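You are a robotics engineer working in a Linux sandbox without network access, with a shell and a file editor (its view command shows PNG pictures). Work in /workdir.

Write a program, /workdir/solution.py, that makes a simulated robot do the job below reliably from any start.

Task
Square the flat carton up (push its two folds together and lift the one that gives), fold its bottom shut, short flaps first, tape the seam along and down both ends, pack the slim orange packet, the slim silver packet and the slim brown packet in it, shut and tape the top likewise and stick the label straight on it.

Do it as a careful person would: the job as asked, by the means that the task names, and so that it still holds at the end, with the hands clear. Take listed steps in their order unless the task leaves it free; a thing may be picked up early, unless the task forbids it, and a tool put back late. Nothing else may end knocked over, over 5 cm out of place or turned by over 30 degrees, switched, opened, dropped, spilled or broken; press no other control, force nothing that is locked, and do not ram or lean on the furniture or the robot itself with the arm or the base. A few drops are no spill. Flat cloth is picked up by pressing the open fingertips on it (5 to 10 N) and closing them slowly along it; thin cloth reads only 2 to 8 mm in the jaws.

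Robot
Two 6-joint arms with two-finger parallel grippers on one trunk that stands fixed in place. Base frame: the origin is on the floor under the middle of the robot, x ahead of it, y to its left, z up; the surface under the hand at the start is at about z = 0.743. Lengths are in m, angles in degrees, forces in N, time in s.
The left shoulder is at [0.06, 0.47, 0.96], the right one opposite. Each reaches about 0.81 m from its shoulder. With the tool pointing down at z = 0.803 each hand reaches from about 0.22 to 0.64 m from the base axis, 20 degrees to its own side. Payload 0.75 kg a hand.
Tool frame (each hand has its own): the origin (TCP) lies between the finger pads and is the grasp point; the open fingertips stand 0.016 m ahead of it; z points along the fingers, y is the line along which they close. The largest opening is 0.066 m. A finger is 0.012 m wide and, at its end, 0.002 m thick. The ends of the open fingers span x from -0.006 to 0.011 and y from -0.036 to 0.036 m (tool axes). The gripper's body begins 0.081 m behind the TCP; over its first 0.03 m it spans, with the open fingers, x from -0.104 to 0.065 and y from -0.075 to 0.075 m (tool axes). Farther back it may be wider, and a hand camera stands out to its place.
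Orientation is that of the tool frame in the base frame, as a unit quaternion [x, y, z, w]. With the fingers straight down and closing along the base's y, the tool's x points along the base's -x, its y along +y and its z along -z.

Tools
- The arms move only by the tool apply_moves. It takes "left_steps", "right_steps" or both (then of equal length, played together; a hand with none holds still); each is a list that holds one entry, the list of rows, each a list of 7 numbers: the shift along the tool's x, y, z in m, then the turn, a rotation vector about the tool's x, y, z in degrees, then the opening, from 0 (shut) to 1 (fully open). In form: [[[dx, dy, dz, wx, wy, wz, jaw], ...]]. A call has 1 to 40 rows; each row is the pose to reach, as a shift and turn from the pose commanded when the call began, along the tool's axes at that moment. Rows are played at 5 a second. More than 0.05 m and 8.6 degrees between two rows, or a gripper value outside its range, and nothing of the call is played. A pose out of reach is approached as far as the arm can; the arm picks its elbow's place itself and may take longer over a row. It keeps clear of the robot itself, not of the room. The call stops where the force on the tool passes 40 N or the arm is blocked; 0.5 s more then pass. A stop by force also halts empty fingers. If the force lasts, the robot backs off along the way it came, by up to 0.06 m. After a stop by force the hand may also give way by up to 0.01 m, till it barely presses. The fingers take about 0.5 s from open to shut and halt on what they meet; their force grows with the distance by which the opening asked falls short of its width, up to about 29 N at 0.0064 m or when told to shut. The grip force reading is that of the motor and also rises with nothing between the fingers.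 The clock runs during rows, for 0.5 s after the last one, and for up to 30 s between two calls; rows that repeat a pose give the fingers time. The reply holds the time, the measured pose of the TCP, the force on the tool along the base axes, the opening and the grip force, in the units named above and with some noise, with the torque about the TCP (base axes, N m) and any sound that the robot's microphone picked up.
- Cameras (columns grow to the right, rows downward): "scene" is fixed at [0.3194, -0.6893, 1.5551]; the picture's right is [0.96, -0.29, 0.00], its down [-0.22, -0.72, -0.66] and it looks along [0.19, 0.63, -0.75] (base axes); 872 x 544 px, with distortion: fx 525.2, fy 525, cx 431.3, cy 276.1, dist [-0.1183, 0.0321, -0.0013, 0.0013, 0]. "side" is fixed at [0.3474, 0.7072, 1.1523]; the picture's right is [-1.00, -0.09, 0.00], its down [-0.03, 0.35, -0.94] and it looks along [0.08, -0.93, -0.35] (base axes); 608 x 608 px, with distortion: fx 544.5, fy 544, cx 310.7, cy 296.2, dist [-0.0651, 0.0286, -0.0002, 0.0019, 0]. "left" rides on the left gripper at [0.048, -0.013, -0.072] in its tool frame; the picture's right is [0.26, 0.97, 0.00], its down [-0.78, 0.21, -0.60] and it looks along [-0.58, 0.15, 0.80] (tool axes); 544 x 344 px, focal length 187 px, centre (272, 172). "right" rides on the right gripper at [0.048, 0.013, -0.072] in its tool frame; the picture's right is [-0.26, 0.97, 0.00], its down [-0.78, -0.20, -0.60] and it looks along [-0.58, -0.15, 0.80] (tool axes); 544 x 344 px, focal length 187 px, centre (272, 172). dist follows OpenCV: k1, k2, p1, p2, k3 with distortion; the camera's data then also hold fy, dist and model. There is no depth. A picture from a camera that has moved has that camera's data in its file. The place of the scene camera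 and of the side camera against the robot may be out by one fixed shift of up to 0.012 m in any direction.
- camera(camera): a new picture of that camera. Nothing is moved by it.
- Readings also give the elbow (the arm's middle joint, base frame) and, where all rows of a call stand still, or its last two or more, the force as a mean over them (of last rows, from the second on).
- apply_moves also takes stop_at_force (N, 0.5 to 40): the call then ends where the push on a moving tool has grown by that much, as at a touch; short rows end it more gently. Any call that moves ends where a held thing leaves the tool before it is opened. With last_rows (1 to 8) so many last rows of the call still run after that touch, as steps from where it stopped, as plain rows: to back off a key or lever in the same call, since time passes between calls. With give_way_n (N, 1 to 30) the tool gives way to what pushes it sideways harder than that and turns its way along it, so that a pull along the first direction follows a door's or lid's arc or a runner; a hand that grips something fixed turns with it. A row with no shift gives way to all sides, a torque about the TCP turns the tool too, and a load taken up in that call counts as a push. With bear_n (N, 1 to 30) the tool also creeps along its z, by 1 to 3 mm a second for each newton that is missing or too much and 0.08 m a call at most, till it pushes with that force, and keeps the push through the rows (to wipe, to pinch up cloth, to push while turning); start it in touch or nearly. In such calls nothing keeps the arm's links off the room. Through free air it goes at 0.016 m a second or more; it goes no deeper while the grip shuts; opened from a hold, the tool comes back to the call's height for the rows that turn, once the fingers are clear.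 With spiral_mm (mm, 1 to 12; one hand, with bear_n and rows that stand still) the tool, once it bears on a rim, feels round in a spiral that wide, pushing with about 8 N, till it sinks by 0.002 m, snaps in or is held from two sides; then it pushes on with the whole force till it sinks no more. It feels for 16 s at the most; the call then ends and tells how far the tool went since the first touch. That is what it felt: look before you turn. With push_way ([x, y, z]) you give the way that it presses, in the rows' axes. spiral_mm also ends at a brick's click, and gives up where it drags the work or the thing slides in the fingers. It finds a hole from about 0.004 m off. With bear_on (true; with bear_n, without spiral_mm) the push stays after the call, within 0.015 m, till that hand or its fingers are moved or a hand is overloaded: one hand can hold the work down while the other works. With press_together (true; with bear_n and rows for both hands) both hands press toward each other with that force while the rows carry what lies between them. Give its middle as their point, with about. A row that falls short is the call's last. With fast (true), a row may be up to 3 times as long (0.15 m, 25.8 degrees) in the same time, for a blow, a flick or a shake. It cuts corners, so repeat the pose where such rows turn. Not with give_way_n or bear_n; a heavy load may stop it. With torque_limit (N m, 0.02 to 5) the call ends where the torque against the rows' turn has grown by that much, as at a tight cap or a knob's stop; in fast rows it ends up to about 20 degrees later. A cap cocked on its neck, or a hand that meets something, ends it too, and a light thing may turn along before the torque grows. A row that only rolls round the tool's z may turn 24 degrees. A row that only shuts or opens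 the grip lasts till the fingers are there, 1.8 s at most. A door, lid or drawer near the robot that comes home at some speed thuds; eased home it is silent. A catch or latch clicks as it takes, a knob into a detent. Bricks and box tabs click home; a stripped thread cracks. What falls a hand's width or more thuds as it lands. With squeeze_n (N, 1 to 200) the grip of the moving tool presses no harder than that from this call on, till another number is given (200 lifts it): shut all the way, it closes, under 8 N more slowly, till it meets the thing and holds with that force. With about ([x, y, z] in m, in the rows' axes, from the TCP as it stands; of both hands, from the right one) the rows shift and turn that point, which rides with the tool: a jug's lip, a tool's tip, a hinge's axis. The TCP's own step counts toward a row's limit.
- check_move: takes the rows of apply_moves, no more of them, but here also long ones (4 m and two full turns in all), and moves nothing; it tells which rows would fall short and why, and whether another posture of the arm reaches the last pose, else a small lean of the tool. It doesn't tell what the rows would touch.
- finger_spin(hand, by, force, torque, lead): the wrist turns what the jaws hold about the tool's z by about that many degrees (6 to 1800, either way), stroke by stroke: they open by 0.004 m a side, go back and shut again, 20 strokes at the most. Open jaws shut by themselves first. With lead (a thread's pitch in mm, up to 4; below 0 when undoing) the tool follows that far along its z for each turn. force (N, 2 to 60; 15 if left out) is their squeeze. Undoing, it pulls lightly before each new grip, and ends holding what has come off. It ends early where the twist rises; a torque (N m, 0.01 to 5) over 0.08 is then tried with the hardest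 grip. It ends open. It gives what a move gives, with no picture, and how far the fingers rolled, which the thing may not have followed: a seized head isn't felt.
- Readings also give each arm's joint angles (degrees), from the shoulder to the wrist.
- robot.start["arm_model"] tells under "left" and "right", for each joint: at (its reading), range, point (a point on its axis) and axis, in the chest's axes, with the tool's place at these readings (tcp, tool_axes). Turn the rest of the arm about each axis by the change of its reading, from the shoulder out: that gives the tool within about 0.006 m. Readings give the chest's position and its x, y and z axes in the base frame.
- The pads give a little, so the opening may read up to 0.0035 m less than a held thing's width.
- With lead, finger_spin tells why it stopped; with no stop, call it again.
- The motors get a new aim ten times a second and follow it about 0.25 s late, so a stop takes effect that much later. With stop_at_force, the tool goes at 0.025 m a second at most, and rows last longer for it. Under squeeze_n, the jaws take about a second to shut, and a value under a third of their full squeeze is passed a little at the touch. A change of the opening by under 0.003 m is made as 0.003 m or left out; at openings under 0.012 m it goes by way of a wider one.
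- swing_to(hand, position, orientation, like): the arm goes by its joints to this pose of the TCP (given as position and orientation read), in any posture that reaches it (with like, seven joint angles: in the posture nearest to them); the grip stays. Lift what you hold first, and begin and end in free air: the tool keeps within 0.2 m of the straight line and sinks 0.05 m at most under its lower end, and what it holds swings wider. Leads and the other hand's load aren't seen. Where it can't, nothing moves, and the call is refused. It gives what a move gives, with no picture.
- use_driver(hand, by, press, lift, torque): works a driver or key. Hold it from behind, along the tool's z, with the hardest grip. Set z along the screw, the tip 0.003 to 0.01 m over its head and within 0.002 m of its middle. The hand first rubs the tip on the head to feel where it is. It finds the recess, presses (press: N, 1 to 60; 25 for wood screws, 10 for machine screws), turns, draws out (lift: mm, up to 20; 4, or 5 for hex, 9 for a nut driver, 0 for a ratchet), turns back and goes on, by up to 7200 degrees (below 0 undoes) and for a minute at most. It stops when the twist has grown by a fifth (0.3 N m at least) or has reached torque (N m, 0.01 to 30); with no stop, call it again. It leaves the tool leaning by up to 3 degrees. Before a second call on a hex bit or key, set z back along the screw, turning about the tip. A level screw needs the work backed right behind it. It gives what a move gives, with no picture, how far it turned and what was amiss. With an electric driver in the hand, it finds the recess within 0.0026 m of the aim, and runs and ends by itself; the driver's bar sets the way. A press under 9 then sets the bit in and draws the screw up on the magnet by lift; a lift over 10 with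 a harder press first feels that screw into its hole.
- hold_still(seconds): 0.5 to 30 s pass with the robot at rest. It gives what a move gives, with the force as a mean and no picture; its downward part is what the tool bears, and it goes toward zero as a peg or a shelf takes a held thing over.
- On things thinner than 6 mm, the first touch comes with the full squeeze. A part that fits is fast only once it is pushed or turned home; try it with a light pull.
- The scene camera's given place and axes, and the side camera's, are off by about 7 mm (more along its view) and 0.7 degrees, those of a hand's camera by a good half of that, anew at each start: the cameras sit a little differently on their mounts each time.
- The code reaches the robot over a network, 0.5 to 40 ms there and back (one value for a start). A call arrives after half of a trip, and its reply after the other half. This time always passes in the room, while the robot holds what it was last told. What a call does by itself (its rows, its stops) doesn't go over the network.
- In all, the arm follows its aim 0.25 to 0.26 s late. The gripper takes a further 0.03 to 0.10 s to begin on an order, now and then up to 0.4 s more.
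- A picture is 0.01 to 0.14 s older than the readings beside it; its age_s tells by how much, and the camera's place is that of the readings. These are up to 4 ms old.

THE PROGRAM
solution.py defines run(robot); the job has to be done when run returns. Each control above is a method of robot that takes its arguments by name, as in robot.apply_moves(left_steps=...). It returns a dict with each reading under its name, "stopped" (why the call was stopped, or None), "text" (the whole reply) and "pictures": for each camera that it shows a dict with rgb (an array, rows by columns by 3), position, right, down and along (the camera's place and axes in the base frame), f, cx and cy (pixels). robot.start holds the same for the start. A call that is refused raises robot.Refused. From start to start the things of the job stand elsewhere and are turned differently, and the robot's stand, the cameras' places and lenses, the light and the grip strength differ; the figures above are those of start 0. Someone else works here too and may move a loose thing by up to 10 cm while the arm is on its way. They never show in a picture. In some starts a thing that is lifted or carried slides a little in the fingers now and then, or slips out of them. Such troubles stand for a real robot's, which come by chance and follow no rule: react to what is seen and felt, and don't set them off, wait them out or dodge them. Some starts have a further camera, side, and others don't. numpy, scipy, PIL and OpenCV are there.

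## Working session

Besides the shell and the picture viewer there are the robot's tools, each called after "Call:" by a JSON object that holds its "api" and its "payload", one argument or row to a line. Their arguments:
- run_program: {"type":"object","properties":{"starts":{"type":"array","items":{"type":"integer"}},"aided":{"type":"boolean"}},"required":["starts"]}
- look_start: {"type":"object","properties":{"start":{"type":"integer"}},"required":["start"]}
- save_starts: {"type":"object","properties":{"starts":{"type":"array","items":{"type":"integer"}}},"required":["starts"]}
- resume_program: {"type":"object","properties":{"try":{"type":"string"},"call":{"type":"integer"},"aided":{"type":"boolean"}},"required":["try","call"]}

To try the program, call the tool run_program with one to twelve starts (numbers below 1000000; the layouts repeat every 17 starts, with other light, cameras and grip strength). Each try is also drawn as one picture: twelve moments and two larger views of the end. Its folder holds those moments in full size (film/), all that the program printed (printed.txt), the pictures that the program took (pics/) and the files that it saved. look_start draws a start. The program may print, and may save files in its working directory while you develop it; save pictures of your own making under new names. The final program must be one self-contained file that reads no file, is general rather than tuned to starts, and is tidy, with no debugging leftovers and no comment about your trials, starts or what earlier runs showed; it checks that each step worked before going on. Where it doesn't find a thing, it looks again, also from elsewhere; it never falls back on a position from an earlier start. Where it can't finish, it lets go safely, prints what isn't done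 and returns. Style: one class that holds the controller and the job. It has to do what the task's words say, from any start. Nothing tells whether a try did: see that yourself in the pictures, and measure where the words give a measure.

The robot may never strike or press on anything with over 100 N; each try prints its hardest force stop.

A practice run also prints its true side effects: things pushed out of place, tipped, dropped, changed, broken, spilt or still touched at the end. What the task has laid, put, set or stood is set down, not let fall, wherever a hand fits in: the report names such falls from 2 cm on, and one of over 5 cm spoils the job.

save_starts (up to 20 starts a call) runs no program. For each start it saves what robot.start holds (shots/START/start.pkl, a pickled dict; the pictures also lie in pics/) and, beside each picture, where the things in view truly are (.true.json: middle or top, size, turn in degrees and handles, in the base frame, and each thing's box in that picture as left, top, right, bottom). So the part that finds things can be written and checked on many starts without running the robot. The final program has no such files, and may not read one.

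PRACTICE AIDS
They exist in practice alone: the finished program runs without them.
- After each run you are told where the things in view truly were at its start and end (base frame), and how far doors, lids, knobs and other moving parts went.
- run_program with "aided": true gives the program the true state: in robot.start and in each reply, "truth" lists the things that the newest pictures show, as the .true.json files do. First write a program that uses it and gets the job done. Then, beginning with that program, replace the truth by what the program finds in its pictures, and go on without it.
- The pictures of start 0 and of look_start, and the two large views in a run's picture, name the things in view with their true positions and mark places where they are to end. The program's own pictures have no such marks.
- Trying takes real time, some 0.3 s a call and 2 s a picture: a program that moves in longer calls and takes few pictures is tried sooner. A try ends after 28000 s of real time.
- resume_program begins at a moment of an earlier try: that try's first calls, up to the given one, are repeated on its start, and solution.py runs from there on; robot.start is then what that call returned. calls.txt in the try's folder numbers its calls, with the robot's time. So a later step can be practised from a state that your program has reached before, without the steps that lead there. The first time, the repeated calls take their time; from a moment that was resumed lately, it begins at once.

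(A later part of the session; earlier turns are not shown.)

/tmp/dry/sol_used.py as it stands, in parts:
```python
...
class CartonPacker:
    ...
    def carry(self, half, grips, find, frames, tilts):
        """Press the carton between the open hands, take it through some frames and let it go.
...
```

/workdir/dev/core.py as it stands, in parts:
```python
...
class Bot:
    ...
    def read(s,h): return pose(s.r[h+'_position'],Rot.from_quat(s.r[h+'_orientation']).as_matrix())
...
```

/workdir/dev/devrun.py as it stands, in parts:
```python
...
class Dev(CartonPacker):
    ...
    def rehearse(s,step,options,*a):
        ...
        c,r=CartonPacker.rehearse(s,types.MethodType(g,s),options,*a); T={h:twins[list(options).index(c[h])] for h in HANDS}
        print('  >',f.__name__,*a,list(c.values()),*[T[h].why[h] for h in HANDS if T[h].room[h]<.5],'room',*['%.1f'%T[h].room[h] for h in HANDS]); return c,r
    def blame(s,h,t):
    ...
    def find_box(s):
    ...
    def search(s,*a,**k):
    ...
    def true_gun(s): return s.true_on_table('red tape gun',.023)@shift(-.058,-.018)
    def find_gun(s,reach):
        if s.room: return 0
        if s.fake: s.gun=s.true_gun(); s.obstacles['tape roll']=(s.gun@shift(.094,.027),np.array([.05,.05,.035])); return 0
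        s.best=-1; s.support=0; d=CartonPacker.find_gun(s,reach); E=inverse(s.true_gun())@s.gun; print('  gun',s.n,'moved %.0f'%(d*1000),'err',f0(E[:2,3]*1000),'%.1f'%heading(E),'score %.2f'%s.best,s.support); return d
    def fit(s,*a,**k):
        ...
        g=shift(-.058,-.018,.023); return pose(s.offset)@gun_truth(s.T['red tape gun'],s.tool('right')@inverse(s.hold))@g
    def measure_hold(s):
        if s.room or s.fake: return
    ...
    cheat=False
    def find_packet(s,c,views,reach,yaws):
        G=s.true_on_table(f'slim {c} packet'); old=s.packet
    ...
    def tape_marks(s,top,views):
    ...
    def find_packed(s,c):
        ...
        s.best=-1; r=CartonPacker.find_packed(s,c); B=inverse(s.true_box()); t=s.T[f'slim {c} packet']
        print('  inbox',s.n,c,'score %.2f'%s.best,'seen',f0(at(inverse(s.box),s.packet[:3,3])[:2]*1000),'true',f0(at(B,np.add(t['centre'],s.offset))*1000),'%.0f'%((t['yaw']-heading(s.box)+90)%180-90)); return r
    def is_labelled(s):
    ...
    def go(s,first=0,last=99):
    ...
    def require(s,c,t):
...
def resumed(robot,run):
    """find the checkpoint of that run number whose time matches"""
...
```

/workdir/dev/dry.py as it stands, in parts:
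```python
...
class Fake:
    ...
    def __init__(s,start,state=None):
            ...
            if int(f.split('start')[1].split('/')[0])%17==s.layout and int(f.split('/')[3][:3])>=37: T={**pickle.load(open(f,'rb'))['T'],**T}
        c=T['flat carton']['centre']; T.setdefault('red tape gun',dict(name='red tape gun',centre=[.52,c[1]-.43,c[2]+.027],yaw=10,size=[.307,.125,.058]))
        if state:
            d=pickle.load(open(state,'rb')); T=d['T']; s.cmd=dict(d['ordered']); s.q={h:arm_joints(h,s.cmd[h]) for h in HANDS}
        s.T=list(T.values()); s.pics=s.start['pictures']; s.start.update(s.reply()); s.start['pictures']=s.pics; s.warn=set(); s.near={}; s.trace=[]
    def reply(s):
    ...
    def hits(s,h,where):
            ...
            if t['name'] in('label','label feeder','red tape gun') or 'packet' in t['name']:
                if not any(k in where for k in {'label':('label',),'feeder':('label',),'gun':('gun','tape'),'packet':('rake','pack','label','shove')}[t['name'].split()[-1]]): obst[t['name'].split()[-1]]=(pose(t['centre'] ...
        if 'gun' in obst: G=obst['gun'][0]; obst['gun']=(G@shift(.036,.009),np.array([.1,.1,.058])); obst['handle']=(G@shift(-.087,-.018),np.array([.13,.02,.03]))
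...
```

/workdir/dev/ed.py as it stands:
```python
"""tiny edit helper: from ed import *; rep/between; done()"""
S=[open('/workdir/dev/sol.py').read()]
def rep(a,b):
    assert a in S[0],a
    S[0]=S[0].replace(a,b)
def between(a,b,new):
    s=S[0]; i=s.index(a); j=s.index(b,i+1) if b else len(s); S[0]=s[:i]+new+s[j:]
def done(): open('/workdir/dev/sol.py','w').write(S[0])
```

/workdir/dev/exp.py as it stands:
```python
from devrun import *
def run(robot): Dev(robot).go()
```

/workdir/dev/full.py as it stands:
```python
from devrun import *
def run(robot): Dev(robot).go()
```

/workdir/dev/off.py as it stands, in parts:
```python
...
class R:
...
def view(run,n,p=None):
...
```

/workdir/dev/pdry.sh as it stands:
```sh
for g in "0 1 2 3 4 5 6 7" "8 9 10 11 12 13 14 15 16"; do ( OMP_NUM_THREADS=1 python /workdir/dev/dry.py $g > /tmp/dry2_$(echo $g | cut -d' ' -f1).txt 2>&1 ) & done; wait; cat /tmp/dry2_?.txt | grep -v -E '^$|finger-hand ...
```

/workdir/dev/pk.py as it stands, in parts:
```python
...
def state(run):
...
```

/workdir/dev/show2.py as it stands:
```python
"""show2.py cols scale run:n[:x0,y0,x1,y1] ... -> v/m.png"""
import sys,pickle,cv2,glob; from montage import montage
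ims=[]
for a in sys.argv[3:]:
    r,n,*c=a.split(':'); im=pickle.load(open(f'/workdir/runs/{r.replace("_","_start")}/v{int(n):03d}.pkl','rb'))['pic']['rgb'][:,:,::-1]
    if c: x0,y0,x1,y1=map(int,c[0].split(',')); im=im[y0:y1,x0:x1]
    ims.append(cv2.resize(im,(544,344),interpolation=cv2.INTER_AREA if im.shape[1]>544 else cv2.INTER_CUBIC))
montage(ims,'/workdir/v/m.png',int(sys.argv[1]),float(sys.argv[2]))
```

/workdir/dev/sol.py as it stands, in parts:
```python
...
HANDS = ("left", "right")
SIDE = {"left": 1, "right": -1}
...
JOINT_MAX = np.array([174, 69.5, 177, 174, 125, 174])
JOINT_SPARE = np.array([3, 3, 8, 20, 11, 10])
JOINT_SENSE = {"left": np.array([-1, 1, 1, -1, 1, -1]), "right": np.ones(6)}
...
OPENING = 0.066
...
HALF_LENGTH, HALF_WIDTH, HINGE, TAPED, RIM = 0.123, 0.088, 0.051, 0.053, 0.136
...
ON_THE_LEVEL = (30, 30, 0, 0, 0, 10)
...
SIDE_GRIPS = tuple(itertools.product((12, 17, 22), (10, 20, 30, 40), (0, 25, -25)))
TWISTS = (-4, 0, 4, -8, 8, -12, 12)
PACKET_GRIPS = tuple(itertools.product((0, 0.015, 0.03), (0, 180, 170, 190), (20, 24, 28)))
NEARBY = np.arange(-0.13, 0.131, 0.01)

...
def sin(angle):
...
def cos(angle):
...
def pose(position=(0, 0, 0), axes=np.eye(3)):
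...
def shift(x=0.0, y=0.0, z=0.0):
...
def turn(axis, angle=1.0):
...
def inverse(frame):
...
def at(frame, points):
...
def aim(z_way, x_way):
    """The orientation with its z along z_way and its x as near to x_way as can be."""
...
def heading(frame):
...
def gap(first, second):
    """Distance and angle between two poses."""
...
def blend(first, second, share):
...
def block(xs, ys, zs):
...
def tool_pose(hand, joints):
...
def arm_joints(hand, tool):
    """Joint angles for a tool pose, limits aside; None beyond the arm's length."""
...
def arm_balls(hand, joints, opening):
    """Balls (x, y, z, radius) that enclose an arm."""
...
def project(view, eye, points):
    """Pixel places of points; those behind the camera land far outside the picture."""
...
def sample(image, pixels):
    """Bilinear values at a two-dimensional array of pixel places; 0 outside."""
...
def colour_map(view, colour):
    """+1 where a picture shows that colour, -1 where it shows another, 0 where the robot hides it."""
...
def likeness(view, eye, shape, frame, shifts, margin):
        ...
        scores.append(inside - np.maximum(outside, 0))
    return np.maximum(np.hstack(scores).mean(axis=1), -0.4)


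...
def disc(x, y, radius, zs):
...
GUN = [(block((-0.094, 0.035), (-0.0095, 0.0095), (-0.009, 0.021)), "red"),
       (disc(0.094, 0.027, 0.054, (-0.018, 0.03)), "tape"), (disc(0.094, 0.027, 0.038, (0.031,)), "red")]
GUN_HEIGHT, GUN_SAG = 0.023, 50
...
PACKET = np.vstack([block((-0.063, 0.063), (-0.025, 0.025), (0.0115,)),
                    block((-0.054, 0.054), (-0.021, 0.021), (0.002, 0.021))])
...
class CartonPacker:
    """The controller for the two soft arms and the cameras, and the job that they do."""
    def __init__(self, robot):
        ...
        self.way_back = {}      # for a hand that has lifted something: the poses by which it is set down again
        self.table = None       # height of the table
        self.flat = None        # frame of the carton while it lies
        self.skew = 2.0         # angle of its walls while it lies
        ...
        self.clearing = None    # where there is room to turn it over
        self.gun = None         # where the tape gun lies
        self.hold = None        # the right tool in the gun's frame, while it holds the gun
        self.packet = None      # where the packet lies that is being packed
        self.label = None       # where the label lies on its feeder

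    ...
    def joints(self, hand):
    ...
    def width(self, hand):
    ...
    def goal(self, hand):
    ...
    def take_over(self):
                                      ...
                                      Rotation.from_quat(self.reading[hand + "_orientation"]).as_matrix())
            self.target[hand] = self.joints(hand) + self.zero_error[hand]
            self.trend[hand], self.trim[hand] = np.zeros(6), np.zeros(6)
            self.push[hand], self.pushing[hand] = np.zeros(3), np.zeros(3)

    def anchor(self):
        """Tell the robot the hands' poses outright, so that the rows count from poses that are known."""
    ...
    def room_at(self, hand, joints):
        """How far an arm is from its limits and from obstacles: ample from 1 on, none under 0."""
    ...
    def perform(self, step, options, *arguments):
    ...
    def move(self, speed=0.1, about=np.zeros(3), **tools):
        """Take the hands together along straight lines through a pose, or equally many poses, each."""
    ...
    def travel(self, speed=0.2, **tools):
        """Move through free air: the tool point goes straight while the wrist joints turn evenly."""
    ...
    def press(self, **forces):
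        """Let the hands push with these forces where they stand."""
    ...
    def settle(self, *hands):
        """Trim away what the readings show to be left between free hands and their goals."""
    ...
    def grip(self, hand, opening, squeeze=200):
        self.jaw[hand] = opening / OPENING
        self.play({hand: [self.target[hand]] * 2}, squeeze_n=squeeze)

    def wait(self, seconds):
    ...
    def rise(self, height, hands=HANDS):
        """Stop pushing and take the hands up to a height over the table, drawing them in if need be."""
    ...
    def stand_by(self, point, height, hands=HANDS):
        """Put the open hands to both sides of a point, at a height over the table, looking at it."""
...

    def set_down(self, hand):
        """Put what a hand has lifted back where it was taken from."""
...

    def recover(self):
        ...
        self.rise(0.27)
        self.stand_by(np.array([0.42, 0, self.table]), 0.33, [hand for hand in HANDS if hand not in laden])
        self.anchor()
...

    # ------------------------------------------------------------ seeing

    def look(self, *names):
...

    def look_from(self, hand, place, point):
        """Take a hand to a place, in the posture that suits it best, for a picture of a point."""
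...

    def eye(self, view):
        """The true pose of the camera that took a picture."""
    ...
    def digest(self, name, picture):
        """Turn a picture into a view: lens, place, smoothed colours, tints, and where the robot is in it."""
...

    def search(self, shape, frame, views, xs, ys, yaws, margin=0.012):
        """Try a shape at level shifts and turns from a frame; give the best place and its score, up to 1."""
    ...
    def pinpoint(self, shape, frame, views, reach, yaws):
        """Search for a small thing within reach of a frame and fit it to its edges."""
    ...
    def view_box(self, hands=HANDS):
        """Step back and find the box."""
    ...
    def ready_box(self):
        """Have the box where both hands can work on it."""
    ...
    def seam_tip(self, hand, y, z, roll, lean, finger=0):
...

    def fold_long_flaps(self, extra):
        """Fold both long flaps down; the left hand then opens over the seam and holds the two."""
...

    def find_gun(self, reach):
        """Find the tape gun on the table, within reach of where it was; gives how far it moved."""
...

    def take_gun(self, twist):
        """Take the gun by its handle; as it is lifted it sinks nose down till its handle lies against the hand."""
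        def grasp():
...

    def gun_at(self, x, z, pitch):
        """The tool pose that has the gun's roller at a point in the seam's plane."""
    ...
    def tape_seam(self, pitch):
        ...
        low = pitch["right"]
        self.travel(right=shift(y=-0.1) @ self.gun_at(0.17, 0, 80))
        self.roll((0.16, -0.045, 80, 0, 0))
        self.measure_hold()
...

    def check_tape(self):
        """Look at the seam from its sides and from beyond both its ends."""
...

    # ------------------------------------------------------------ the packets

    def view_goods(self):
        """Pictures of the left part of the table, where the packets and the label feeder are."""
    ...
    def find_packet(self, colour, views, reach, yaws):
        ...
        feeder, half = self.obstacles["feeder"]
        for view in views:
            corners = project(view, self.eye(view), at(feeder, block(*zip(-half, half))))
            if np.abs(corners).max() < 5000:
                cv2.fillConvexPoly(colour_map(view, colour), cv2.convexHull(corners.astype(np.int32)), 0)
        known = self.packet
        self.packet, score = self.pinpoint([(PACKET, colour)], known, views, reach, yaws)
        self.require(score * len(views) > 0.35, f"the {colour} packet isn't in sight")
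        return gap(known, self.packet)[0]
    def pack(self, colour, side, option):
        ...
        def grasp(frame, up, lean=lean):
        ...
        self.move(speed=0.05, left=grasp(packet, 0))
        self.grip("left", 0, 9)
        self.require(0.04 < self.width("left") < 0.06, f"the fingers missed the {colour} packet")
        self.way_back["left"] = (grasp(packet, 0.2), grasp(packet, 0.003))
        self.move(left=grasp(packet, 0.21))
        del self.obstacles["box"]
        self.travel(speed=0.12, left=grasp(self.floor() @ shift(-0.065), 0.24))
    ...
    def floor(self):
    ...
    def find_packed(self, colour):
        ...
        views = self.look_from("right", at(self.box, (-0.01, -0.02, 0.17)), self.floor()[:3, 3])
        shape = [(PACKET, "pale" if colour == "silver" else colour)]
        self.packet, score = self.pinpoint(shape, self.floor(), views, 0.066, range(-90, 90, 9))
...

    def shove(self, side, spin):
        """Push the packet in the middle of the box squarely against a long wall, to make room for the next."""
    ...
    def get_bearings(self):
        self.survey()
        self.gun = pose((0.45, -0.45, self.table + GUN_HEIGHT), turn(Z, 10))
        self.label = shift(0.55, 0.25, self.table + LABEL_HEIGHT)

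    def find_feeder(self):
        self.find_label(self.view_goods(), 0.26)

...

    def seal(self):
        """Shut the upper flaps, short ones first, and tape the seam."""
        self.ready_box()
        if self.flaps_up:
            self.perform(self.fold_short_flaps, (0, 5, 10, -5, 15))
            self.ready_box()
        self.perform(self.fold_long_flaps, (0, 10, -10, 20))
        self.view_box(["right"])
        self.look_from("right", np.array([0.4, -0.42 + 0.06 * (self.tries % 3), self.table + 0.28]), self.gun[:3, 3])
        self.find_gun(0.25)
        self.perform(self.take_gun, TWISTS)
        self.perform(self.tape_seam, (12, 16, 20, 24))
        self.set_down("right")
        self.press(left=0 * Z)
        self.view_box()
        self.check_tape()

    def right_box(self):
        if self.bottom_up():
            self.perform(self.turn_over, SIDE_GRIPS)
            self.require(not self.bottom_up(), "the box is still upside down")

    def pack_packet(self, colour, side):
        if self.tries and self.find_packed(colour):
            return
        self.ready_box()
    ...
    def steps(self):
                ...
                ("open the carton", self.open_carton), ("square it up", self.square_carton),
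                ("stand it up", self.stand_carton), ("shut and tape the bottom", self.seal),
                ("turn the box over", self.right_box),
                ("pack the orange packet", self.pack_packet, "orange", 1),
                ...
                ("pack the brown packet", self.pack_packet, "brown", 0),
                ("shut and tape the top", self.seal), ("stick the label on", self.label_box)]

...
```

View /workdir/v/m.png

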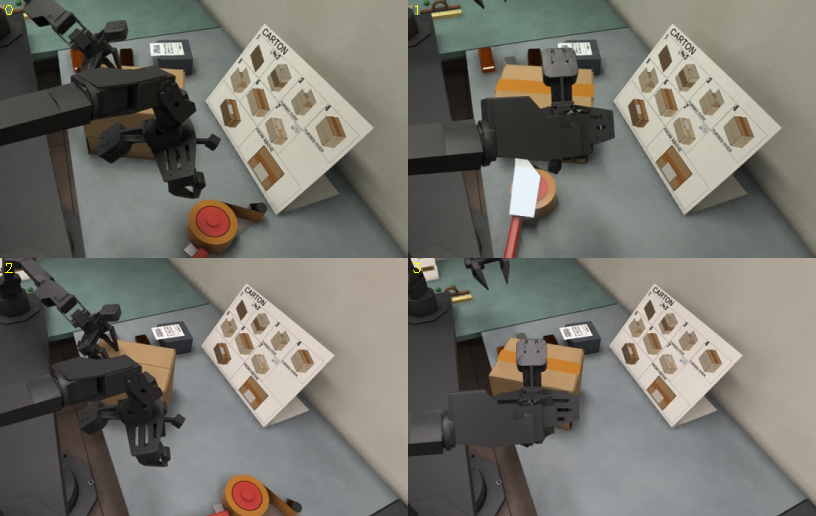

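```bash
cd /workdir/dev; cat > top.py <<'EOF'
from dry import *
ims=[]; S=400
for L in range(17):
    f=Fake(L); T={t['name']:t for t in f.T}; p=CartonPacker(R(L)); v=p.digest('scene',R(L).start['pictures']['scene']); z=T['flat carton']['centre'][2]
    xs=np.arange(.15,.85,1/S); ys=np.arange(.05,-.72,-1/S); G=np.dstack([*np.meshgrid(xs,ys),np.full((len(ys),len(xs)),z)])
    im=np.ascontiguousarray(sample(v['rgb'],project(v,p.eye(v),G))[:,:,::-1].astype(np.uint8)); px=lambda P:np.int32(np.c_[(P[:,0]-.15)*S,(.05-P[:,1])*S])
    for x in np.arange(.2,.81,.1):
        for y in np.arange(-.7,.01,.1): cv2.circle(im,tuple(px(np.array([[x,y]]))[0]),1,(0,0,255) if abs(x-.5)+abs(y+.4)>.01 else (0,255,255),-1)
    t=T['red tape gun']; g=pose(t['centre'],turn(Z,t['yaw']))@shift(-.058,-.018)
    cv2.polylines(im,[px(at(g,[(-.094,0,0),(.04,0,0),(.21,-.033,0)])),px(at(g,disc(.094,.027,.054,(0,))))],False,(255,0,0),1); print(L,g[:2,3].round(2),t['yaw'],end='; ')
    cv2.putText(im,str(L),(3,16),0,.55,(0,255,255),1); ims.append(im)
ims.append(ims[0]*0); cv2.imwrite('/workdir/v/m.png',np.vstack([np.hstack(ims[k:k+6]) for k in(0,6,12)]))
EOF
./py top.py
```

```text
0 [ 0.41 -0.59] 5.0; 1 [ 0.56 -0.48] 6.0; 2 [ 0.47 -0.53] 13.0; 3 [ 0.51 -0.52] -4.0; 4 [ 0.51 -0.43] 7.0; 5 [ 0.5  -0.55] 12.0; 6 [ 0.35 -0.58] 7.0; 7 [ 0.43 -0.45] 14.0; 8 [ 0.48 -0.47] -9.0; 9 [ 0.43 -0.5 ] 27.0; 10 [ 0.44 -0.43] 2.0; 11 [ 0.39 -0.53] 22.0; 12 [ 0.52 -0.45] 10.0; 13 [ 0.48 -0.5 ] 20.0; 14 [ 0.78 -0.15] 48.0; 15 [ 0.41 -0.48] 25.0; 16 [ 0.41 -0.58] 5.0; 
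```

View /workdir/v/m.png

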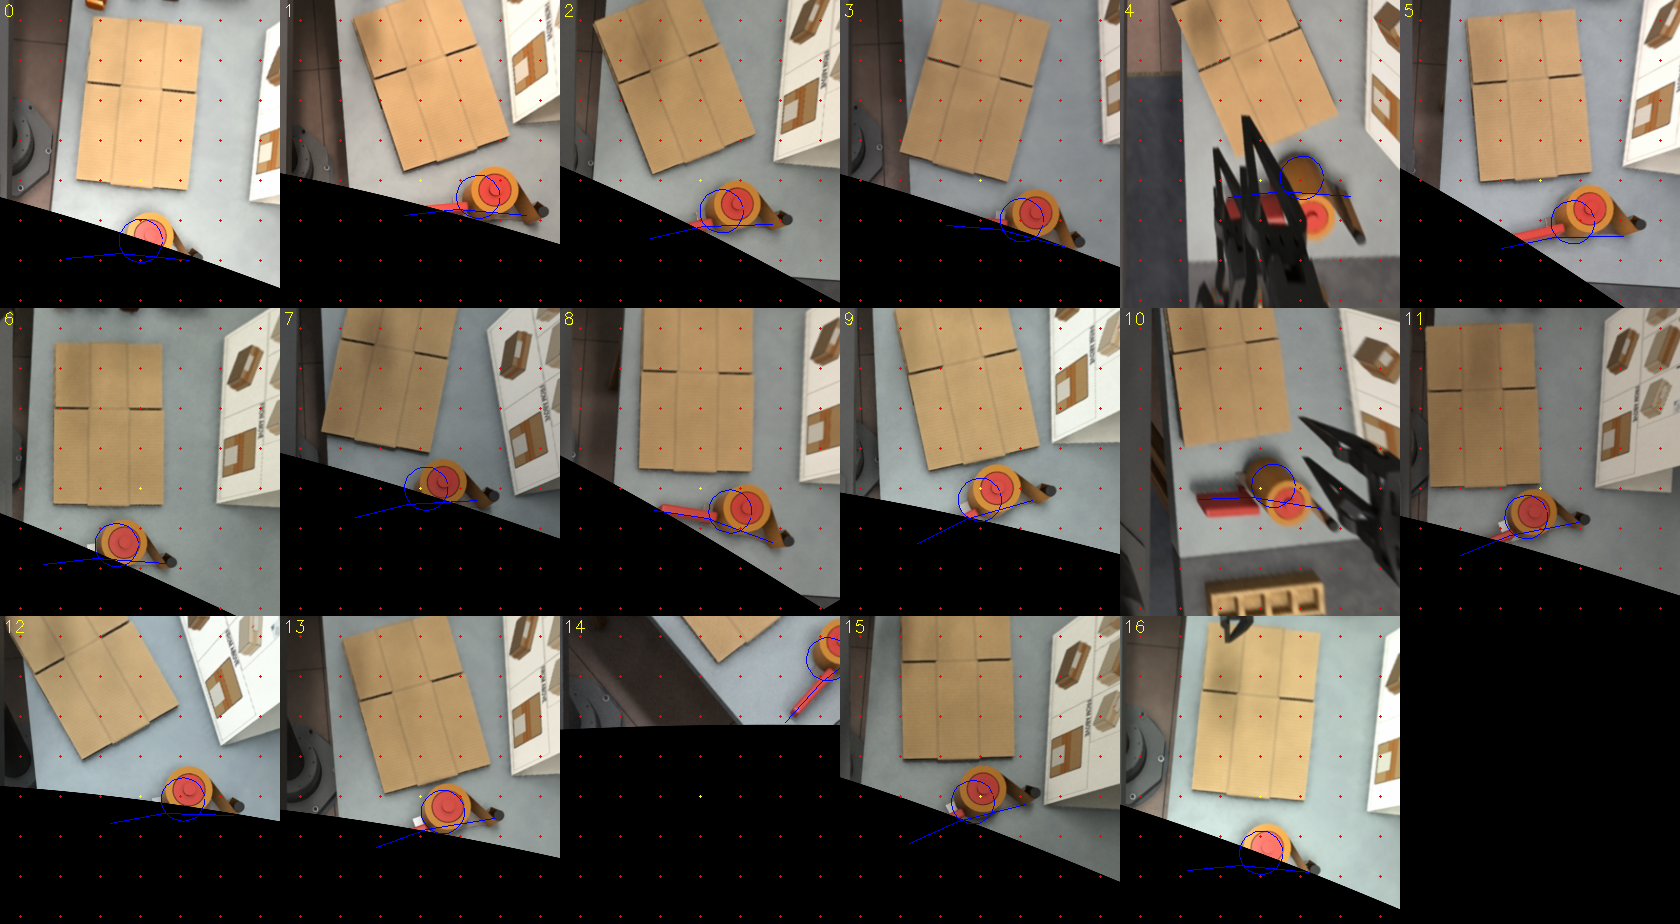

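```bash
cd /workdir/dev; cat > gm.py <<'EOF'
from off import *
ims=[]
for a in sys.argv[1:]:
    r,n=a.split(':'); p,v=view(r.replace('_','_start'),int(n))
    im=np.hstack([v['rgb'][:,:,::-1],np.dstack([v['robot']*90,(colour_map(v,'tape')>0)*255,(colour_map(v,'red')>0)*255])]); ims.append(cv2.resize(im.astype(np.uint8),(760,240)))
ims+=[ims[0]*0]*(len(ims)%2); cv2.imwrite('/workdir/v/m.png',np.vstack([np.hstack(ims[k:k+2]) for k in range(0,len(ims),2)]))
EOF
./py gm.py 064_4:183 064_4:184 064_4:218 064_4:256 064_3:182 064_3:186
```

```text
(no output)
```

View /workdir/v/m.png

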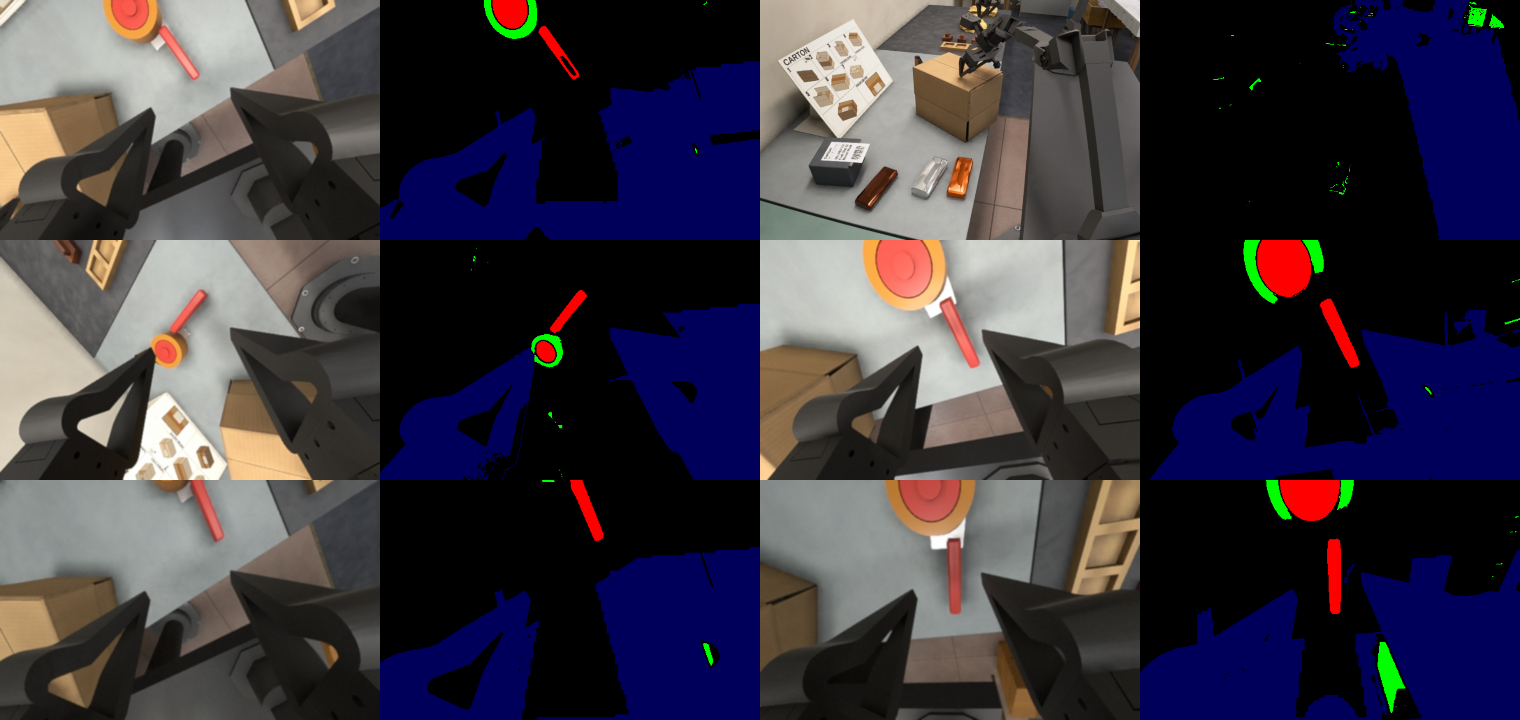

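```bash
cd /workdir/dev; cat > /tmp/t.py <<'EOF'
from off import *
p=CartonPacker(R(0)); p.table=.74
H=lambda l:aim((sin(l),0,-cos(l)),X); p.hold=H(50)
def q(T):
    j=arm_joints('right',T); return None if j is None else (j.round().astype(int).tolist(),round(p.room_at('right',j),1))
for yaw in(50,65):
    G=pose((.45,-.47,.763),turn(Z,yaw)); print('yaw',yaw)
    for z,l in((.15,10),(.15,35),(0,35),(.04,50),(.15,50),(.25,50),(.3,50)): print(' ',z,l,q(shift(z=z)@G@H(l)))
for zc in(RIM,TAPED):
    p.box=pose((.42,-.08,.74+zc),turn(Z,-25)); A=shift(y=-.1)@p.gun_at(.17,0,80); B=shift(0,-.16,.08)@p.gun_at(-.23,-.02,50)
    print('start',(A[:3,3]-[0,0,.74]).round(2),q(A),'end',(B[:3,3]-[0,0,.74]).round(2),q(B))
EOF
./py /tmp/t.py
```

```text
yaw 50
  0.15 10 ([-4, 8, 109, 10, 57, 121], np.float64(4.8))
  0.15 35 ([-16, 5, 121, 45, 48, 85], np.float64(4.0))
  0 35 ([-16, 28, 125, 74, 33, 48], np.float64(2.6))
  0.04 50 ([-22, 26, 128, 85, 47, 34], np.float64(3.9))
  0.15 50 ([-22, 8, 126, 68, 52, 60], np.float64(4.4))
  0.25 50 ([-22, -4, 118, 56, 61, 82], np.float64(5.2))
  0.3 50 ([-22, -7, 111, 52, 67, 90], np.float64(5.3))
yaw 65
  0.15 10 ([-5, 10, 107, 11, 60, 105], np.float64(5.1))
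  0.15 35 ([-17, 10, 115, 42, 58, 74], np.float64(4.9))
  0 35 ([-17, 31, 119, 59, 42, 49], np.float64(3.4))
  0.04 50 ([-23, 30, 120, 68, 55, 38], np.float64(4.7))
  0.15 50 ([-23, 13, 118, 59, 64, 57], np.float64(5.4))
  0.25 50 ([-23, 3, 109, 53, 74, 74], np.float64(4.6))
  0.3 50 ([-23, 0, 103, 51, 80, 81], np.float64(4.1))
start [ 0.57 -0.25  0.39] ([15, 20, 59, 26, 69, -56], np.float64(4.4)) end [ 0.12 -0.09  0.42] ([105, -9, 96, -53, 82, 28], np.float64(3.9))
start [ 0.57 -0.25  0.31] ([15, 19, 77, 30, 54, -64], np.float64(4.6)) end [ 0.12 -0.09  0.34] ([105, -7, 111, -56, 72, 42], np.float64(4.8))
```

```bash
cd /workdir/dev; ./L 064_4 536 545 150; ./L 064_10 500 560 150 | grep -E 'short|bend' | head -4; ./py show2.py 3 0.8 064_4:538 064_4:539 064_4:540:150,0,700,344; ls ../runs/064_start4/film
```

```text
537 fold_short_flaps:1005 travel | l e -0,-1,2 F -1,2,-1 w0 | r e 4,-4,1 F -4,-3,-1 w0 | c 0.456,-0.001,0.798 y-24 t90 w88 b90,90,90,90 t-0,0,3,0
541 fold_short_flaps:1007 move | l e 0,0,1 F 1,0,1 w0 | r e 1,-3,2 F -5,-2,-1 w0 | c 0.456,-0.001,0.798 y-24 t90 w88 b90,90,90,90 t-0,0,3,0
542 bend:1000 move | l e -35,-12,1 F -15,9,4 w0 | r e 33,-36,4 F 18,-3,3 w0 | c 0.452,-0.021,0.798 y-24 t90 w88 b90,90,90,90 t2,2,3,0
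543 recover:570 grip | r e 36,-39,7 F 22,-4,4 w11 | c 0.452,-0.022,0.799 y-24 t90 w88 b90,90,90,90 t2,2,3,0
544 rise:544 travel | l e -38,-12,-11 F -11,6,-5 w0 | r e 33,-42,-0 F 10,-7,-2 w13 | c 0.453,-0.024,0.889 y-25 t90 w88 b90,90,90,90 t2,2,3,0
545 stand_by:553 travel | l e -109,-292,-54 F -4,2,-2 w66 | r e 179,57,-55 F -4,-2,-2 w66 | c 0.474,-0.039,0.827 y-39 t98 w88 b90,90,90,90 t1,1,3,0 st
00_0s.png
01_75s.png
02_186s.png
03_307s.png
04_418s.png
05_495s.png
06_543s.png
07_608s.png
08_665s.png
09_736s.png
10_792s.png
11_813s.png
```

View /workdir/v/m.png

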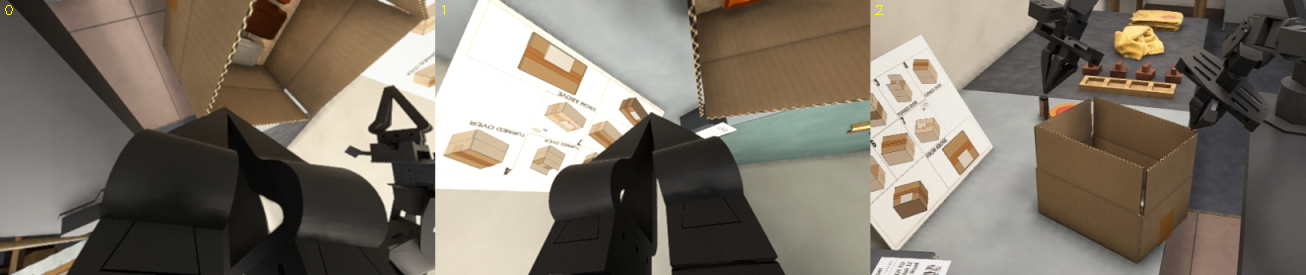

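```bash
cd /workdir/dev; cat > /tmp/e.py <<'EOF'
from ed import *
rep("JOINT_SPARE = np.array([3, 3, 8, 20, 11, 10])","JOINT_SPARE = np.array([3, 3, 14, 20, 11, 10])")
rep("TWISTS = (-4, 0, 4, -8, 8, -12, 12)","GUN_GRIPS = tuple(itertools.product((0, 15, 30, -15, -30), (180, 0)))")
rep("np.hstack(scores).mean(axis=1), -0.4)","np.hstack(scores).mean(axis=1), -0.1)")
rep("self.require(score * len(views) > 0.35,","self.require(score * np.sqrt(len(views)) > 0.33,")
rep('''        self.gun = None         # where the tape gun lies
''','''        self.gun = None         # where the tape gun lies
        self.gun_home = None    # where it lay at first
        self.gun_ready = None   # where the arm can lift it level
''')
rep('''            self.target[hand] = self.joints(hand) + self.zero_error[hand]
            self.trend''','''        self.relax()

    def relax(self):
        """Drop the goals and pushes, and take the present postures for the goals."""
        for hand in HANDS:
            self.target[hand] = self.joints(hand) + self.zero_error[hand]
            self.trend''')
rep("self.jaw[hand] = opening / OPENING","self.jaw[hand] = min(opening / OPENING, 1.0)")
between('    def set_down(self, hand):','    # ------------------------------------------------------------ seeing','''    def lift(self, hand, *tools):
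        """Lift what a hand holds through some poses, and remember the way back."""
        self.way_back[hand] = [shift(z=0.001) @ self.goal(hand)]
        for tool in tools:
            self.move(**{hand: tool})
            self.way_back[hand].insert(0, tool)

    def let_go(self, hand):
        self.press(**{hand: 0 * Z})
        self.grip(hand, self.width(hand) + 0.03)
        self.way_back.pop(hand, None)
        self.move(**{hand: shift(z=0.04) @ self.goal(hand) @ shift(z=-0.02)})
        self.rise(0.18, [hand])

    def set_down(self, hand):
        """Put what a hand has lifted back where it was taken from."""
        self.travel(**{hand: self.way_back[hand][0]})
        self.move(**{hand: self.way_back[hand]})
        self.let_go(hand)

    def recover(self):
        """After a mishap: let go, draw back, and put back what the hands carry."""
        self.obstacles.pop("box", None)
        self.way_back = {hand: way for hand, way in self.way_back.items()
                         if self.jaw[hand] == 0 and self.width(hand) > 0.012}
        self.relax()
        self.press(left=0 * Z, right=0 * Z)
        if "right" not in self.way_back:
            self.grip("right", self.width("right") + 0.015)
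        self.rise(0.27)
        self.stand_by(self.spot[:3, 3], 0.33, [hand for hand in HANDS if hand not in self.way_back])
        self.anchor()
        for hand in list(self.way_back):
            self.set_down(hand)

''')
rep('''        self.grip("left", 0, 9)
        self.require(0.04 < self.width("left") < 0.06, f"the fingers missed the {colour} packet")
        self.way_back["left"] = (grasp(packet, 0.2), grasp(packet, 0.003))
        self.move(left=grasp(packet, 0.21))
''','''        self.grip("left", 0, 9)
        self.require(0.04 < self.width("left") < 0.06, f"the fingers missed the {colour} packet")
        self.lift("left", grasp(packet, 0.1), shift(min(0.0, 0.45 - packet[0, 3])) @ grasp(packet, 0.21))
''')
between('    def find_gun(self, reach):','    def measure_hold','''    def find_gun(self, views, reach, yaws):
        """Find the tape gun on the table, within reach of where it is thought to be; gives how far off that was."""
        known, shifts = self.gun, np.arange(-reach, reach, 0.008)
        frame, score = self.search(GUN, known, views, shifts, shifts, yaws, 0.007)
        frame, support = self.fit(GUN, frame, views, ON_THE_LEVEL, (0.01, 0.005, 0.003))
        self.require(support > 30 and score > 0.1, "the tape gun isn't in sight")
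        self.lay_gun(frame)
        return gap(known, frame)[0]

    def lay_gun(self, frame):
        self.gun = frame
        self.obstacles["tape roll"] = (frame @ shift(0.094, 0.027), np.array([0.05, 0.05, 0.035]))

''')
between('    def take_gun(self, twist):','    def gun_at','''    def grasp_gun(self, lean, spin):
        self.hold, self.jaw["right"] = aim((sin(lean), 0, -cos(lean)), cos(spin) * X), 0.8
        self.travel(right=shift(z=0.14) @ self.gun @ self.hold @ shift(z=-0.04))
        self.require(self.room or self.find_gun(self.look("right", "scene"), 0.12, range(-30, 31, 6)) < 0.025,
                     "the tape gun was moved")
        self.move(right=[shift(z=0.04) @ self.gun @ self.hold, self.gun @ self.hold])
        self.settle("right")
        self.grip("right", 0)
        self.require(0.015 < self.width("right") < 0.028, "the fingers missed the gun's handle")
        del self.obstacles["tape roll"]

    def slide_gun(self, goal, grip):
        """Take the gun by its handle and slide it over the table."""
        self.grasp_gun(*grip["right"])
        self.move(speed=0.08, right=[blend(self.gun, goal, share) @ self.hold for share in np.linspace(0, 1, 9)])
        self.lay_gun(goal)
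        self.let_go("right")

    def bring_gun(self, goal):
        """Look for the gun and see to it that it lies at a goal."""
        self.gun = pose((0.46, -0.44, self.table + GUN_HEIGHT))
        self.find_gun(self.view_table("right"), 0.24, range(0, 360, 8))
        self.gun_home = self.gun if self.gun_home is None else self.gun_home
        if np.any(np.greater(gap(self.gun, goal), (0.02, 10))):
            self.perform(self.slide_gun, GUN_GRIPS, goal)

    def take_gun(self):
        """Lift the gun level: the hand leans so far that the handle's end lies against it."""
        self.grasp_gun(35, 0)
        self.hold, self.push["right"] = aim((sin(GUN_SAG), 0, -cos(GUN_SAG)), X), 3 * Z
        self.lift("right", *(shift(z=height) @ self.gun @ self.hold for height in (0.03, 0.28)))
        self.measure_hold()

''')
rep('''        self.travel(right=shift(y=-0.1) @ self.gun_at(0.17, 0, 80))
''','''        self.travel(right=shift(-0.03, -0.17, 0.02) @ self.gun_at(0.17, 0, 80))
        self.move(right=shift(y=-0.09) @ self.gun_at(0.17, 0, 80))
''')
between('    def view_goods(self):','    def find_packet','')
rep('''    def eye(self, view):''','''    def view_table(self, hand):
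        """Pictures of a hand's own part of the table."""
        aside, views = (0, 0.07, -0.05)[self.tries % 3] * SIDE[hand], []
        for x, y, ahead in LOOKOUTS[hand]:
            place = np.array([x, y + aside, self.table + 0.3])
            views += self.look_from(hand, place, (x + ahead, y - 0.03, self.table))
        return views + self.look("scene")

    def eye(self, view):''')
rep("self.view_goods()",'self.view_table("left")')
rep('''NEARBY = ''','''LOOKOUTS = {"left": ((0.3, 0.23, 0), (0.36, 0.35, 0.03), (0.44, 0.24, 0.08)),
            "right": ((0.4, -0.3, 0.04), (0.36, -0.5, 0.05), (0.46, -0.45, 0.09))}
NEARBY = ''')
rep('''    def fold_long_flaps(self, extra):''','''    def spread_long_flaps(self):
        """Bend the long flaps outward a little, out of the short ones' way."""
        def hands(*points):
            return {hand: [self.seam_tip(hand, y, z, 22, 15) for y, z in points] for hand in HANDS}

        self.jaw = {hand: 0.0 for hand in HANDS}
        self.travel(**{hand: tools[0] for hand, tools in hands((0.06, 0.115)).items()})
        self.require(self.find_box() < 0.015, "the box was moved")
        self.move(**hands((0.06, 0.1), (0.06, 0.068), (0.105, 0.062)))
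        self.wait(2)
        self.move(**hands((0.065, 0.068), (0.065, 0.115)))

    def fold_long_flaps(self, extra):''')
rep('''        self.gun = pose((0.45, -0.45, self.table + GUN_HEIGHT), turn(Z, 10))
''','''        self.gun_ready = pose((0.45, -0.47, self.table + GUN_HEIGHT), turn(Z, 55))
''')
between('    def check_tape(self):','    # ------------------------------------------------------------ the packets','''    def is_taped(self):
        """Look at the seam from its sides and from beyond both its ends; gives whether the tape has no gap."""
        self.view_box()
        views, top = self.look(*HANDS, "scene"), self.top()
        for hand, side in SIDE.items():
            views += self.look_from(hand, at(top, (-side * 0.195, side * 0.11, 0.08)), at(top, (-side * 0.1, 0, -0.02)))
        marks = self.tape_marks(top, views + self.look("scene"))
        return np.all(marks[:-1] | marks[1:])

''')
between('    def seal(self):','    def right_box','''    def seal(self):
        """Shut the upper flaps, short ones first, and tape the seam."""
        if self.tries and not self.flaps_up and self.is_taped():
            return
        self.bring_gun(self.gun_ready)
        self.ready_box()
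        if self.tries and self.flaps_up == 4:
            self.spread_long_flaps()
            self.ready_box()
        if self.flaps_up:
            self.perform(self.fold_short_flaps, (0, 5, 10, -5, 15))
            self.ready_box()
        self.perform(self.fold_long_flaps, (0, 10, -10, 20))
        self.view_box(["right"])
        self.take_gun()
        self.perform(self.tape_seam, (12, 16, 20, 24))
        self.set_down("right")
        self.press(left=0 * Z)
        self.require(self.is_taped(), "the tape has a gap")

    def return_gun(self):
        self.rise(0.3)
        self.bring_gun(self.gun_home)

''')
rep('''("shut and tape the bottom", self.seal),
                ("turn the box over", self.right_box),''','''("shut and tape the bottom", self.seal),
                ("put the tape gun back", self.return_gun), ("turn the box over", self.right_box),''')
rep('''self.seal), ("stick the label on", self.label_box)]''','''self.seal), ("put the tape gun back", self.return_gun),
                ("stick the label on", self.label_box)]''')
rep('''        self.table = None       # height of the table
''','''        self.table = 0.74       # height of the table
''')
rep("self.stand_by(self.spot[:3, 3], 0.33, [hand for","self.stand_by(np.array([0.42, 0, self.table]), 0.33, [hand for")
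done()
s=open('/workdir/dev/devrun.py').read()
s=s.replace('''    def find_gun(s,reach):
        if s.room: return 0
        if s.fake: s.gun=s.true_gun(); s.obstacles['tape roll']=(s.gun@shift(.094,.027),np.array([.05,.05,.035])); return 0
        s.best=-1; s.support=0; d=CartonPacker.find_gun(s,reach);''','''    def slide_gun(s,goal,grip):
        CartonPacker.slide_gun(s,goal,grip)
        if s.fake and not s.room: t=s.T['red tape gun']; t['centre'][:2]=at(goal,(.058,.018,0))[:2]; t['yaw']=heading(goal)
    def find_gun(s,*a):
        if s.fake: s.lay_gun(s.true_gun()); return 0
        s.best=-1; s.support=0; d=CartonPacker.find_gun(s,*a);''').replace("print('  inbox',s.n,c,'score %.2f'%s.best","print('  inbox',s.n,c,'score %.2f'%(0 if s.fake else s.scores[-1])")
open('/workdir/dev/devrun.py','w').write(s)
s=open('/workdir/dev/dry.py').read()
s=s.replace("'gun':('gun','tape')","'gun':('gun','tape','lift','set_down','let_go')").replace("'packet':('rake',","'packet':('lift','rake',")
open('/workdir/dev/dry.py','w').write(s)
EOF
./py /tmp/e.py; SHOW=slide_gun sh pdry.sh | cut -c1-330 | sed -E 's/slide_gun \[\[[^|]*/SG/g' | cut -c1-200
```

```text
0 | ok | 942 | SG| SG| pack orange 1 [(0.03, 0, 28), (0, 0, 20)] l@1238 obst room 0.0 1.0 |rake| SG| SG
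1 | ok | 911 | SG| SG| SG| SG
2 | ok | 919 | SG| SG| SG| SG| stick_label [25, 20] l@1338 q4 room 0.3 1.0
3 | ok | 951 | SG| SG|rake| SG| SG
4 | ok | 924 | SG| SG| SG| SG
5 | ok | 912 | SG| SG| SG| SG
6 | ok | 914 | SG| SG|rake| SG| SG
7 | ok | 923 | SG| SG| SG| SG
open_carton r finger-gun 1366 - 4:2 6:0
open_up r finger-gun 840 - 4:2 6:2
open_carton l finger-packet 1366 - 7:1
open_up l finger-packet 840 - 7:1
square_carton l finger-packet 1372 - 7:1
8 | ok | 926 | SG| SG| SG| SG
9 | ok | 912 | SG| SG| pack brown 0 [(0.03, 170, 28), (0, 0, 20)] l@1240 obst room 0.2 1.0 | SG| SG
10 | ok | 932 | SG| SG| SG| SG
11 | ok | 911 | SG| SG|rake| SG| SG
12 | ok | 908 | SG| SG| SG| SG
13 | ok | 904 | SG| SG| SG| SG| stick_label [20, 20] l@1345 obst room 0.4 1.0
14 | the work is out of reach['achieve:1458', 'seal:1384', 'bring_gun:1141'] | 231 | open_up [5, 45] r@837 q2 room 0.8 0.4 | square_up [5, 10] r@870 far room 0.6 -99.0 | SG
15 | ok | 896 | SG| SG| SG| SG
16 | ok | 915 | SG| SG| SG| SG| stick_label [20, 20] l@1345 obst room 0.3 1.0
open_carton r finger-gun 1366 - 9:-8 13:-11
open_up r finger-gun 840 - 9:-6 13:-8
label_box l rail-plate 1431 - 16:4
```

```bash
cd /workdir/dev; sed -i "s/print('  >',f.__name__,\*a,/print('  >',f.__name__,*[x for x in a if np.ndim(x)==0],/" devrun.py; cat > /tmp/t.py <<'EOF'
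from dry import *
from devrun import Dev
import os,io,contextlib; os.makedirs('/tmp/dry/x',exist_ok=True); os.chdir('/tmp/dry/x')
f=Fake(3); s=Dev(f); o=io.StringIO()
with contextlib.redirect_stdout(o): s.go()
print([l for l in o.getvalue().split('\n') if 'slide' in l])
H=inverse(aim((sin(50),0,-cos(50)),X)); P=np.vstack([c for c,_ in GUN]+[disc(.2,-.0325,.012,(-.02,.03))]); low={}
for w,q,jaw in f.trace:
    if 'tape_seam' in w.split('/')[-1] or 'set_down' in w.split('/')[-1]:
        G=at(tool_pose('right',q['right'])@H,P); B=at(inverse(s.spot@shift(z=.094)),G); d=np.linalg.norm(np.maximum(np.abs(B)-[.123,.088,.094],0),axis=1).min()
        A=np.vstack([arm_balls('left',q['left'],.06),arm_balls('right',q['right'],.02)[:30]]); a=(np.linalg.norm(G[:,None]-A[:,:3],axis=2)-A[:,3]).min()
        low.setdefault(w,[]).append((round(d*1000),round(a*1000),round((G[:,2].min()-s.table)*1000),round(G[:,0].max()*1000)))
    if 'turn_over' in w: break
for w,v in low.items(): print(w,len(v),np.min(v,0)[:3],np.max(v,0)[3])
EOF
./py /tmp/t.py; cat > ib2.py <<'EOF'
from pk import *
for d in sorted(sum([glob.glob('/workdir/runs/'+a) for a in sys.argv[1:]],[])):
    run=d.split('/')[-1]; o=[]
    for m in re.finditer(r'inbox (\d+) (\w+) score \S+ seen \S+ true (\S+)',open(d+'/out.txt').read()):
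        n=int(m[1]); p,v=view(run,n); st=state(run); t=v['truth']['flat carton']; F=pose([*np.add(t['centre'],st['offset'])[:2],st['table']+TAPED],turn(Z,t['yaw']))
        p.box=min([F@shift(0,k*.0865) for k in(-1,1)],key=lambda B:gap(B,st['spot'])[0]); r=[]
        for c in('orange','silver','brown'):
            P,s=p.pinpoint([(PACKET,'pale' if c=='silver' else c)],p.floor(),[v],.066,range(-90,90,9)); t=v['truth'][f'slim {c} packet']
            r.append(('%.2f' if np.linalg.norm((t['centre']-p.box[:3,3])[:2])<.1 else '(%.2f)')%s)
        o.append(f"{n}:"+','.join(r))
    print(run,*o)
EOF
./py ib2.py '064_start[014]' '064_start10' 059_start6
```

```text
['  > slide_gun [(0, 180), (0, 180)] room 1.0 1.0', '  > slide_gun [(0, 180), (0, 180)] room 1.0 1.0', '  > slide_gun [(0, 180), (0, 180)] room 1.0 1.0', '  > slide_gun [(0, 180), (0, 180)] room 1.0 1.0']
seal:1395/tape_seam:1163 36 [ 45  73 188] 645
seal:1395/tape_seam:1164 5 [ 73  73 175] 675
seal:1395/tape_seam:1172 4 [  1  53 189] 575
seal:1395/tape_seam:1174 6 [  1  45 189] 575
seal:1395/tape_seam:1176 4 [  1  73 189] 575
seal:1395/tape_seam:1183 5 [ 55  73 172] 256
seal:1396/set_down:580 40 [ 42  73 172] 603
seal:1396/set_down:581 17 [110  73 -50] 604
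059_start6 386:0.89,(0.10),(0.13) 401:0.94,(-0.10),(-0.10) 439:0.96,0.86,(0.22) 457:0.96,0.71,(-0.10) 512:0.99,0.69,0.83
064_start0 337:0.49,(0.10),(0.15) 355:0.83,(-0.02),(-0.07) 396:0.64,0.64,(0.14) 412:0.71,0.73,(-0.10) 469:0.73,0.58,0.83
064_start1 345:0.77,(0.01),(0.11) 363:0.87,(0.02),(0.32) 406:0.88,0.65,(0.27) 421:0.89,0.70,(0.35) 465:0.89,0.78,(0.41)
064_start10 338:0.88,(-0.10),(0.01) 355:0.89,(-0.09),(0.26) 398:0.91,0.68,(0.22) 414:0.89,0.71,(0.17) 456:0.89,0.83,0.73
064_start4 409:0.71,(0.29),(0.18) 425:0.90,(0.19),(0.13) 469:0.88,0.79,(0.25) 487:0.95,0.79,(0.12) 531:0.94,0.82,0.53
```

```bash
cd /workdir/dev; cat > /tmp/e.py <<'EOF'
from ed import *
rep('''        for view in views:
            corners = project(view, self.eye(view), at(feeder, block(*zip(-half, half))))
            if np.abs(corners).max() < 5000:
                cv2.fillConvexPoly(colour_map(view, colour), cv2.convexHull(corners.astype(np.int32)), 0)
''','''        self.overlook(at(feeder, block(*zip(-half, half))), views, colour)
''')
rep('''    def search(self, shape''','''    def overlook(self, corners, views, colour):
        """Take a known body out of the search for a colour."""
        for view in views:
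            pixels = project(view, self.eye(view), corners)
            if np.abs(pixels).max() < 5000:
                cv2.fillConvexPoly(colour_map(view, colour), cv2.convexHull(pixels.astype(np.int32)), -0.4)

    def search(self, shape''')
between('''        shape = [(PACKET, "pale" if''','    def shove','''        self.packet, score = self.pinpoint([(PACKET, "orange")], self.floor(), views, 0.066, range(-90, 90, 9))
        if colour != "orange":
            shade = "pale" if colour == "silver" else colour
            self.overlook(at(self.packet, PACKET), views, shade)
            self.packet, score = self.pinpoint([(PACKET, shade)], self.floor(), views, 0.066, range(-90, 90, 9))
        return score > 0.3

''')
done()
EOF
./py /tmp/e.py; sed -i "s/            P,s=p.pinpoint(\[(PACKET,'pale' if c=='silver' else c)\]/            c=='orange' or p.overlook(at(O,PACKET),[v],'pale' if c=='silver' else c); P,s=p.pinpoint([(PACKET,'pale' if c=='silver' else c)]/; s/^            r.append(/            O=P if c=='orange' else O; r.append(/" ib2.py; ./py ib2.py '064_start[014]' '064_start10' 059_start6; cat > exp.py <<'EOF'
from devrun import *
def run(robot):
    s,k=resumed(robot,'064'); s.gun_ready=pose((0.45,-0.47,s.table+GUN_HEIGHT),turn(Z,55)); s.go(13,14)
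EOF
grep CK ../runs/064_start4/out.txt | tail -1
```

```text
059_start6 386:0.89,(-0.10),(-0.10) 401:0.94,(-0.10),(-0.10) 439:0.96,0.86,(-0.06) 457:0.96,0.71,(-0.10) 512:0.99,0.69,0.83
064_start0 337:0.49,(-0.10),(-0.10) 355:0.83,(-0.10),(0.03) 396:0.64,0.64,(0.00) 412:0.71,0.73,(-0.05) 469:0.73,0.58,0.84
064_start1 345:0.77,(-0.10),(-0.10) 363:0.87,(-0.10),(0.31) 406:0.88,0.65,(0.19) 421:0.89,0.70,(0.25) 465:0.89,0.78,(0.28)
064_start10 338:0.88,(-0.10),(-0.10) 355:0.89,(-0.10),(0.00) 398:0.91,0.68,(0.07) 414:0.89,0.71,(0.07) 456:0.89,0.83,0.85
064_start4 409:0.71,(-0.10),(0.01) 425:0.90,(-0.04),(0.02) 469:0.88,0.79,(0.02) 487:0.95,0.79,(-0.07) 531:0.94,0.82,0.53
CK 531 11:pack_packet t 797.5 c 0.456,-0.001,0.798 y-24 t90 w88 b90,90,90,90 t-0,0,3,0
```

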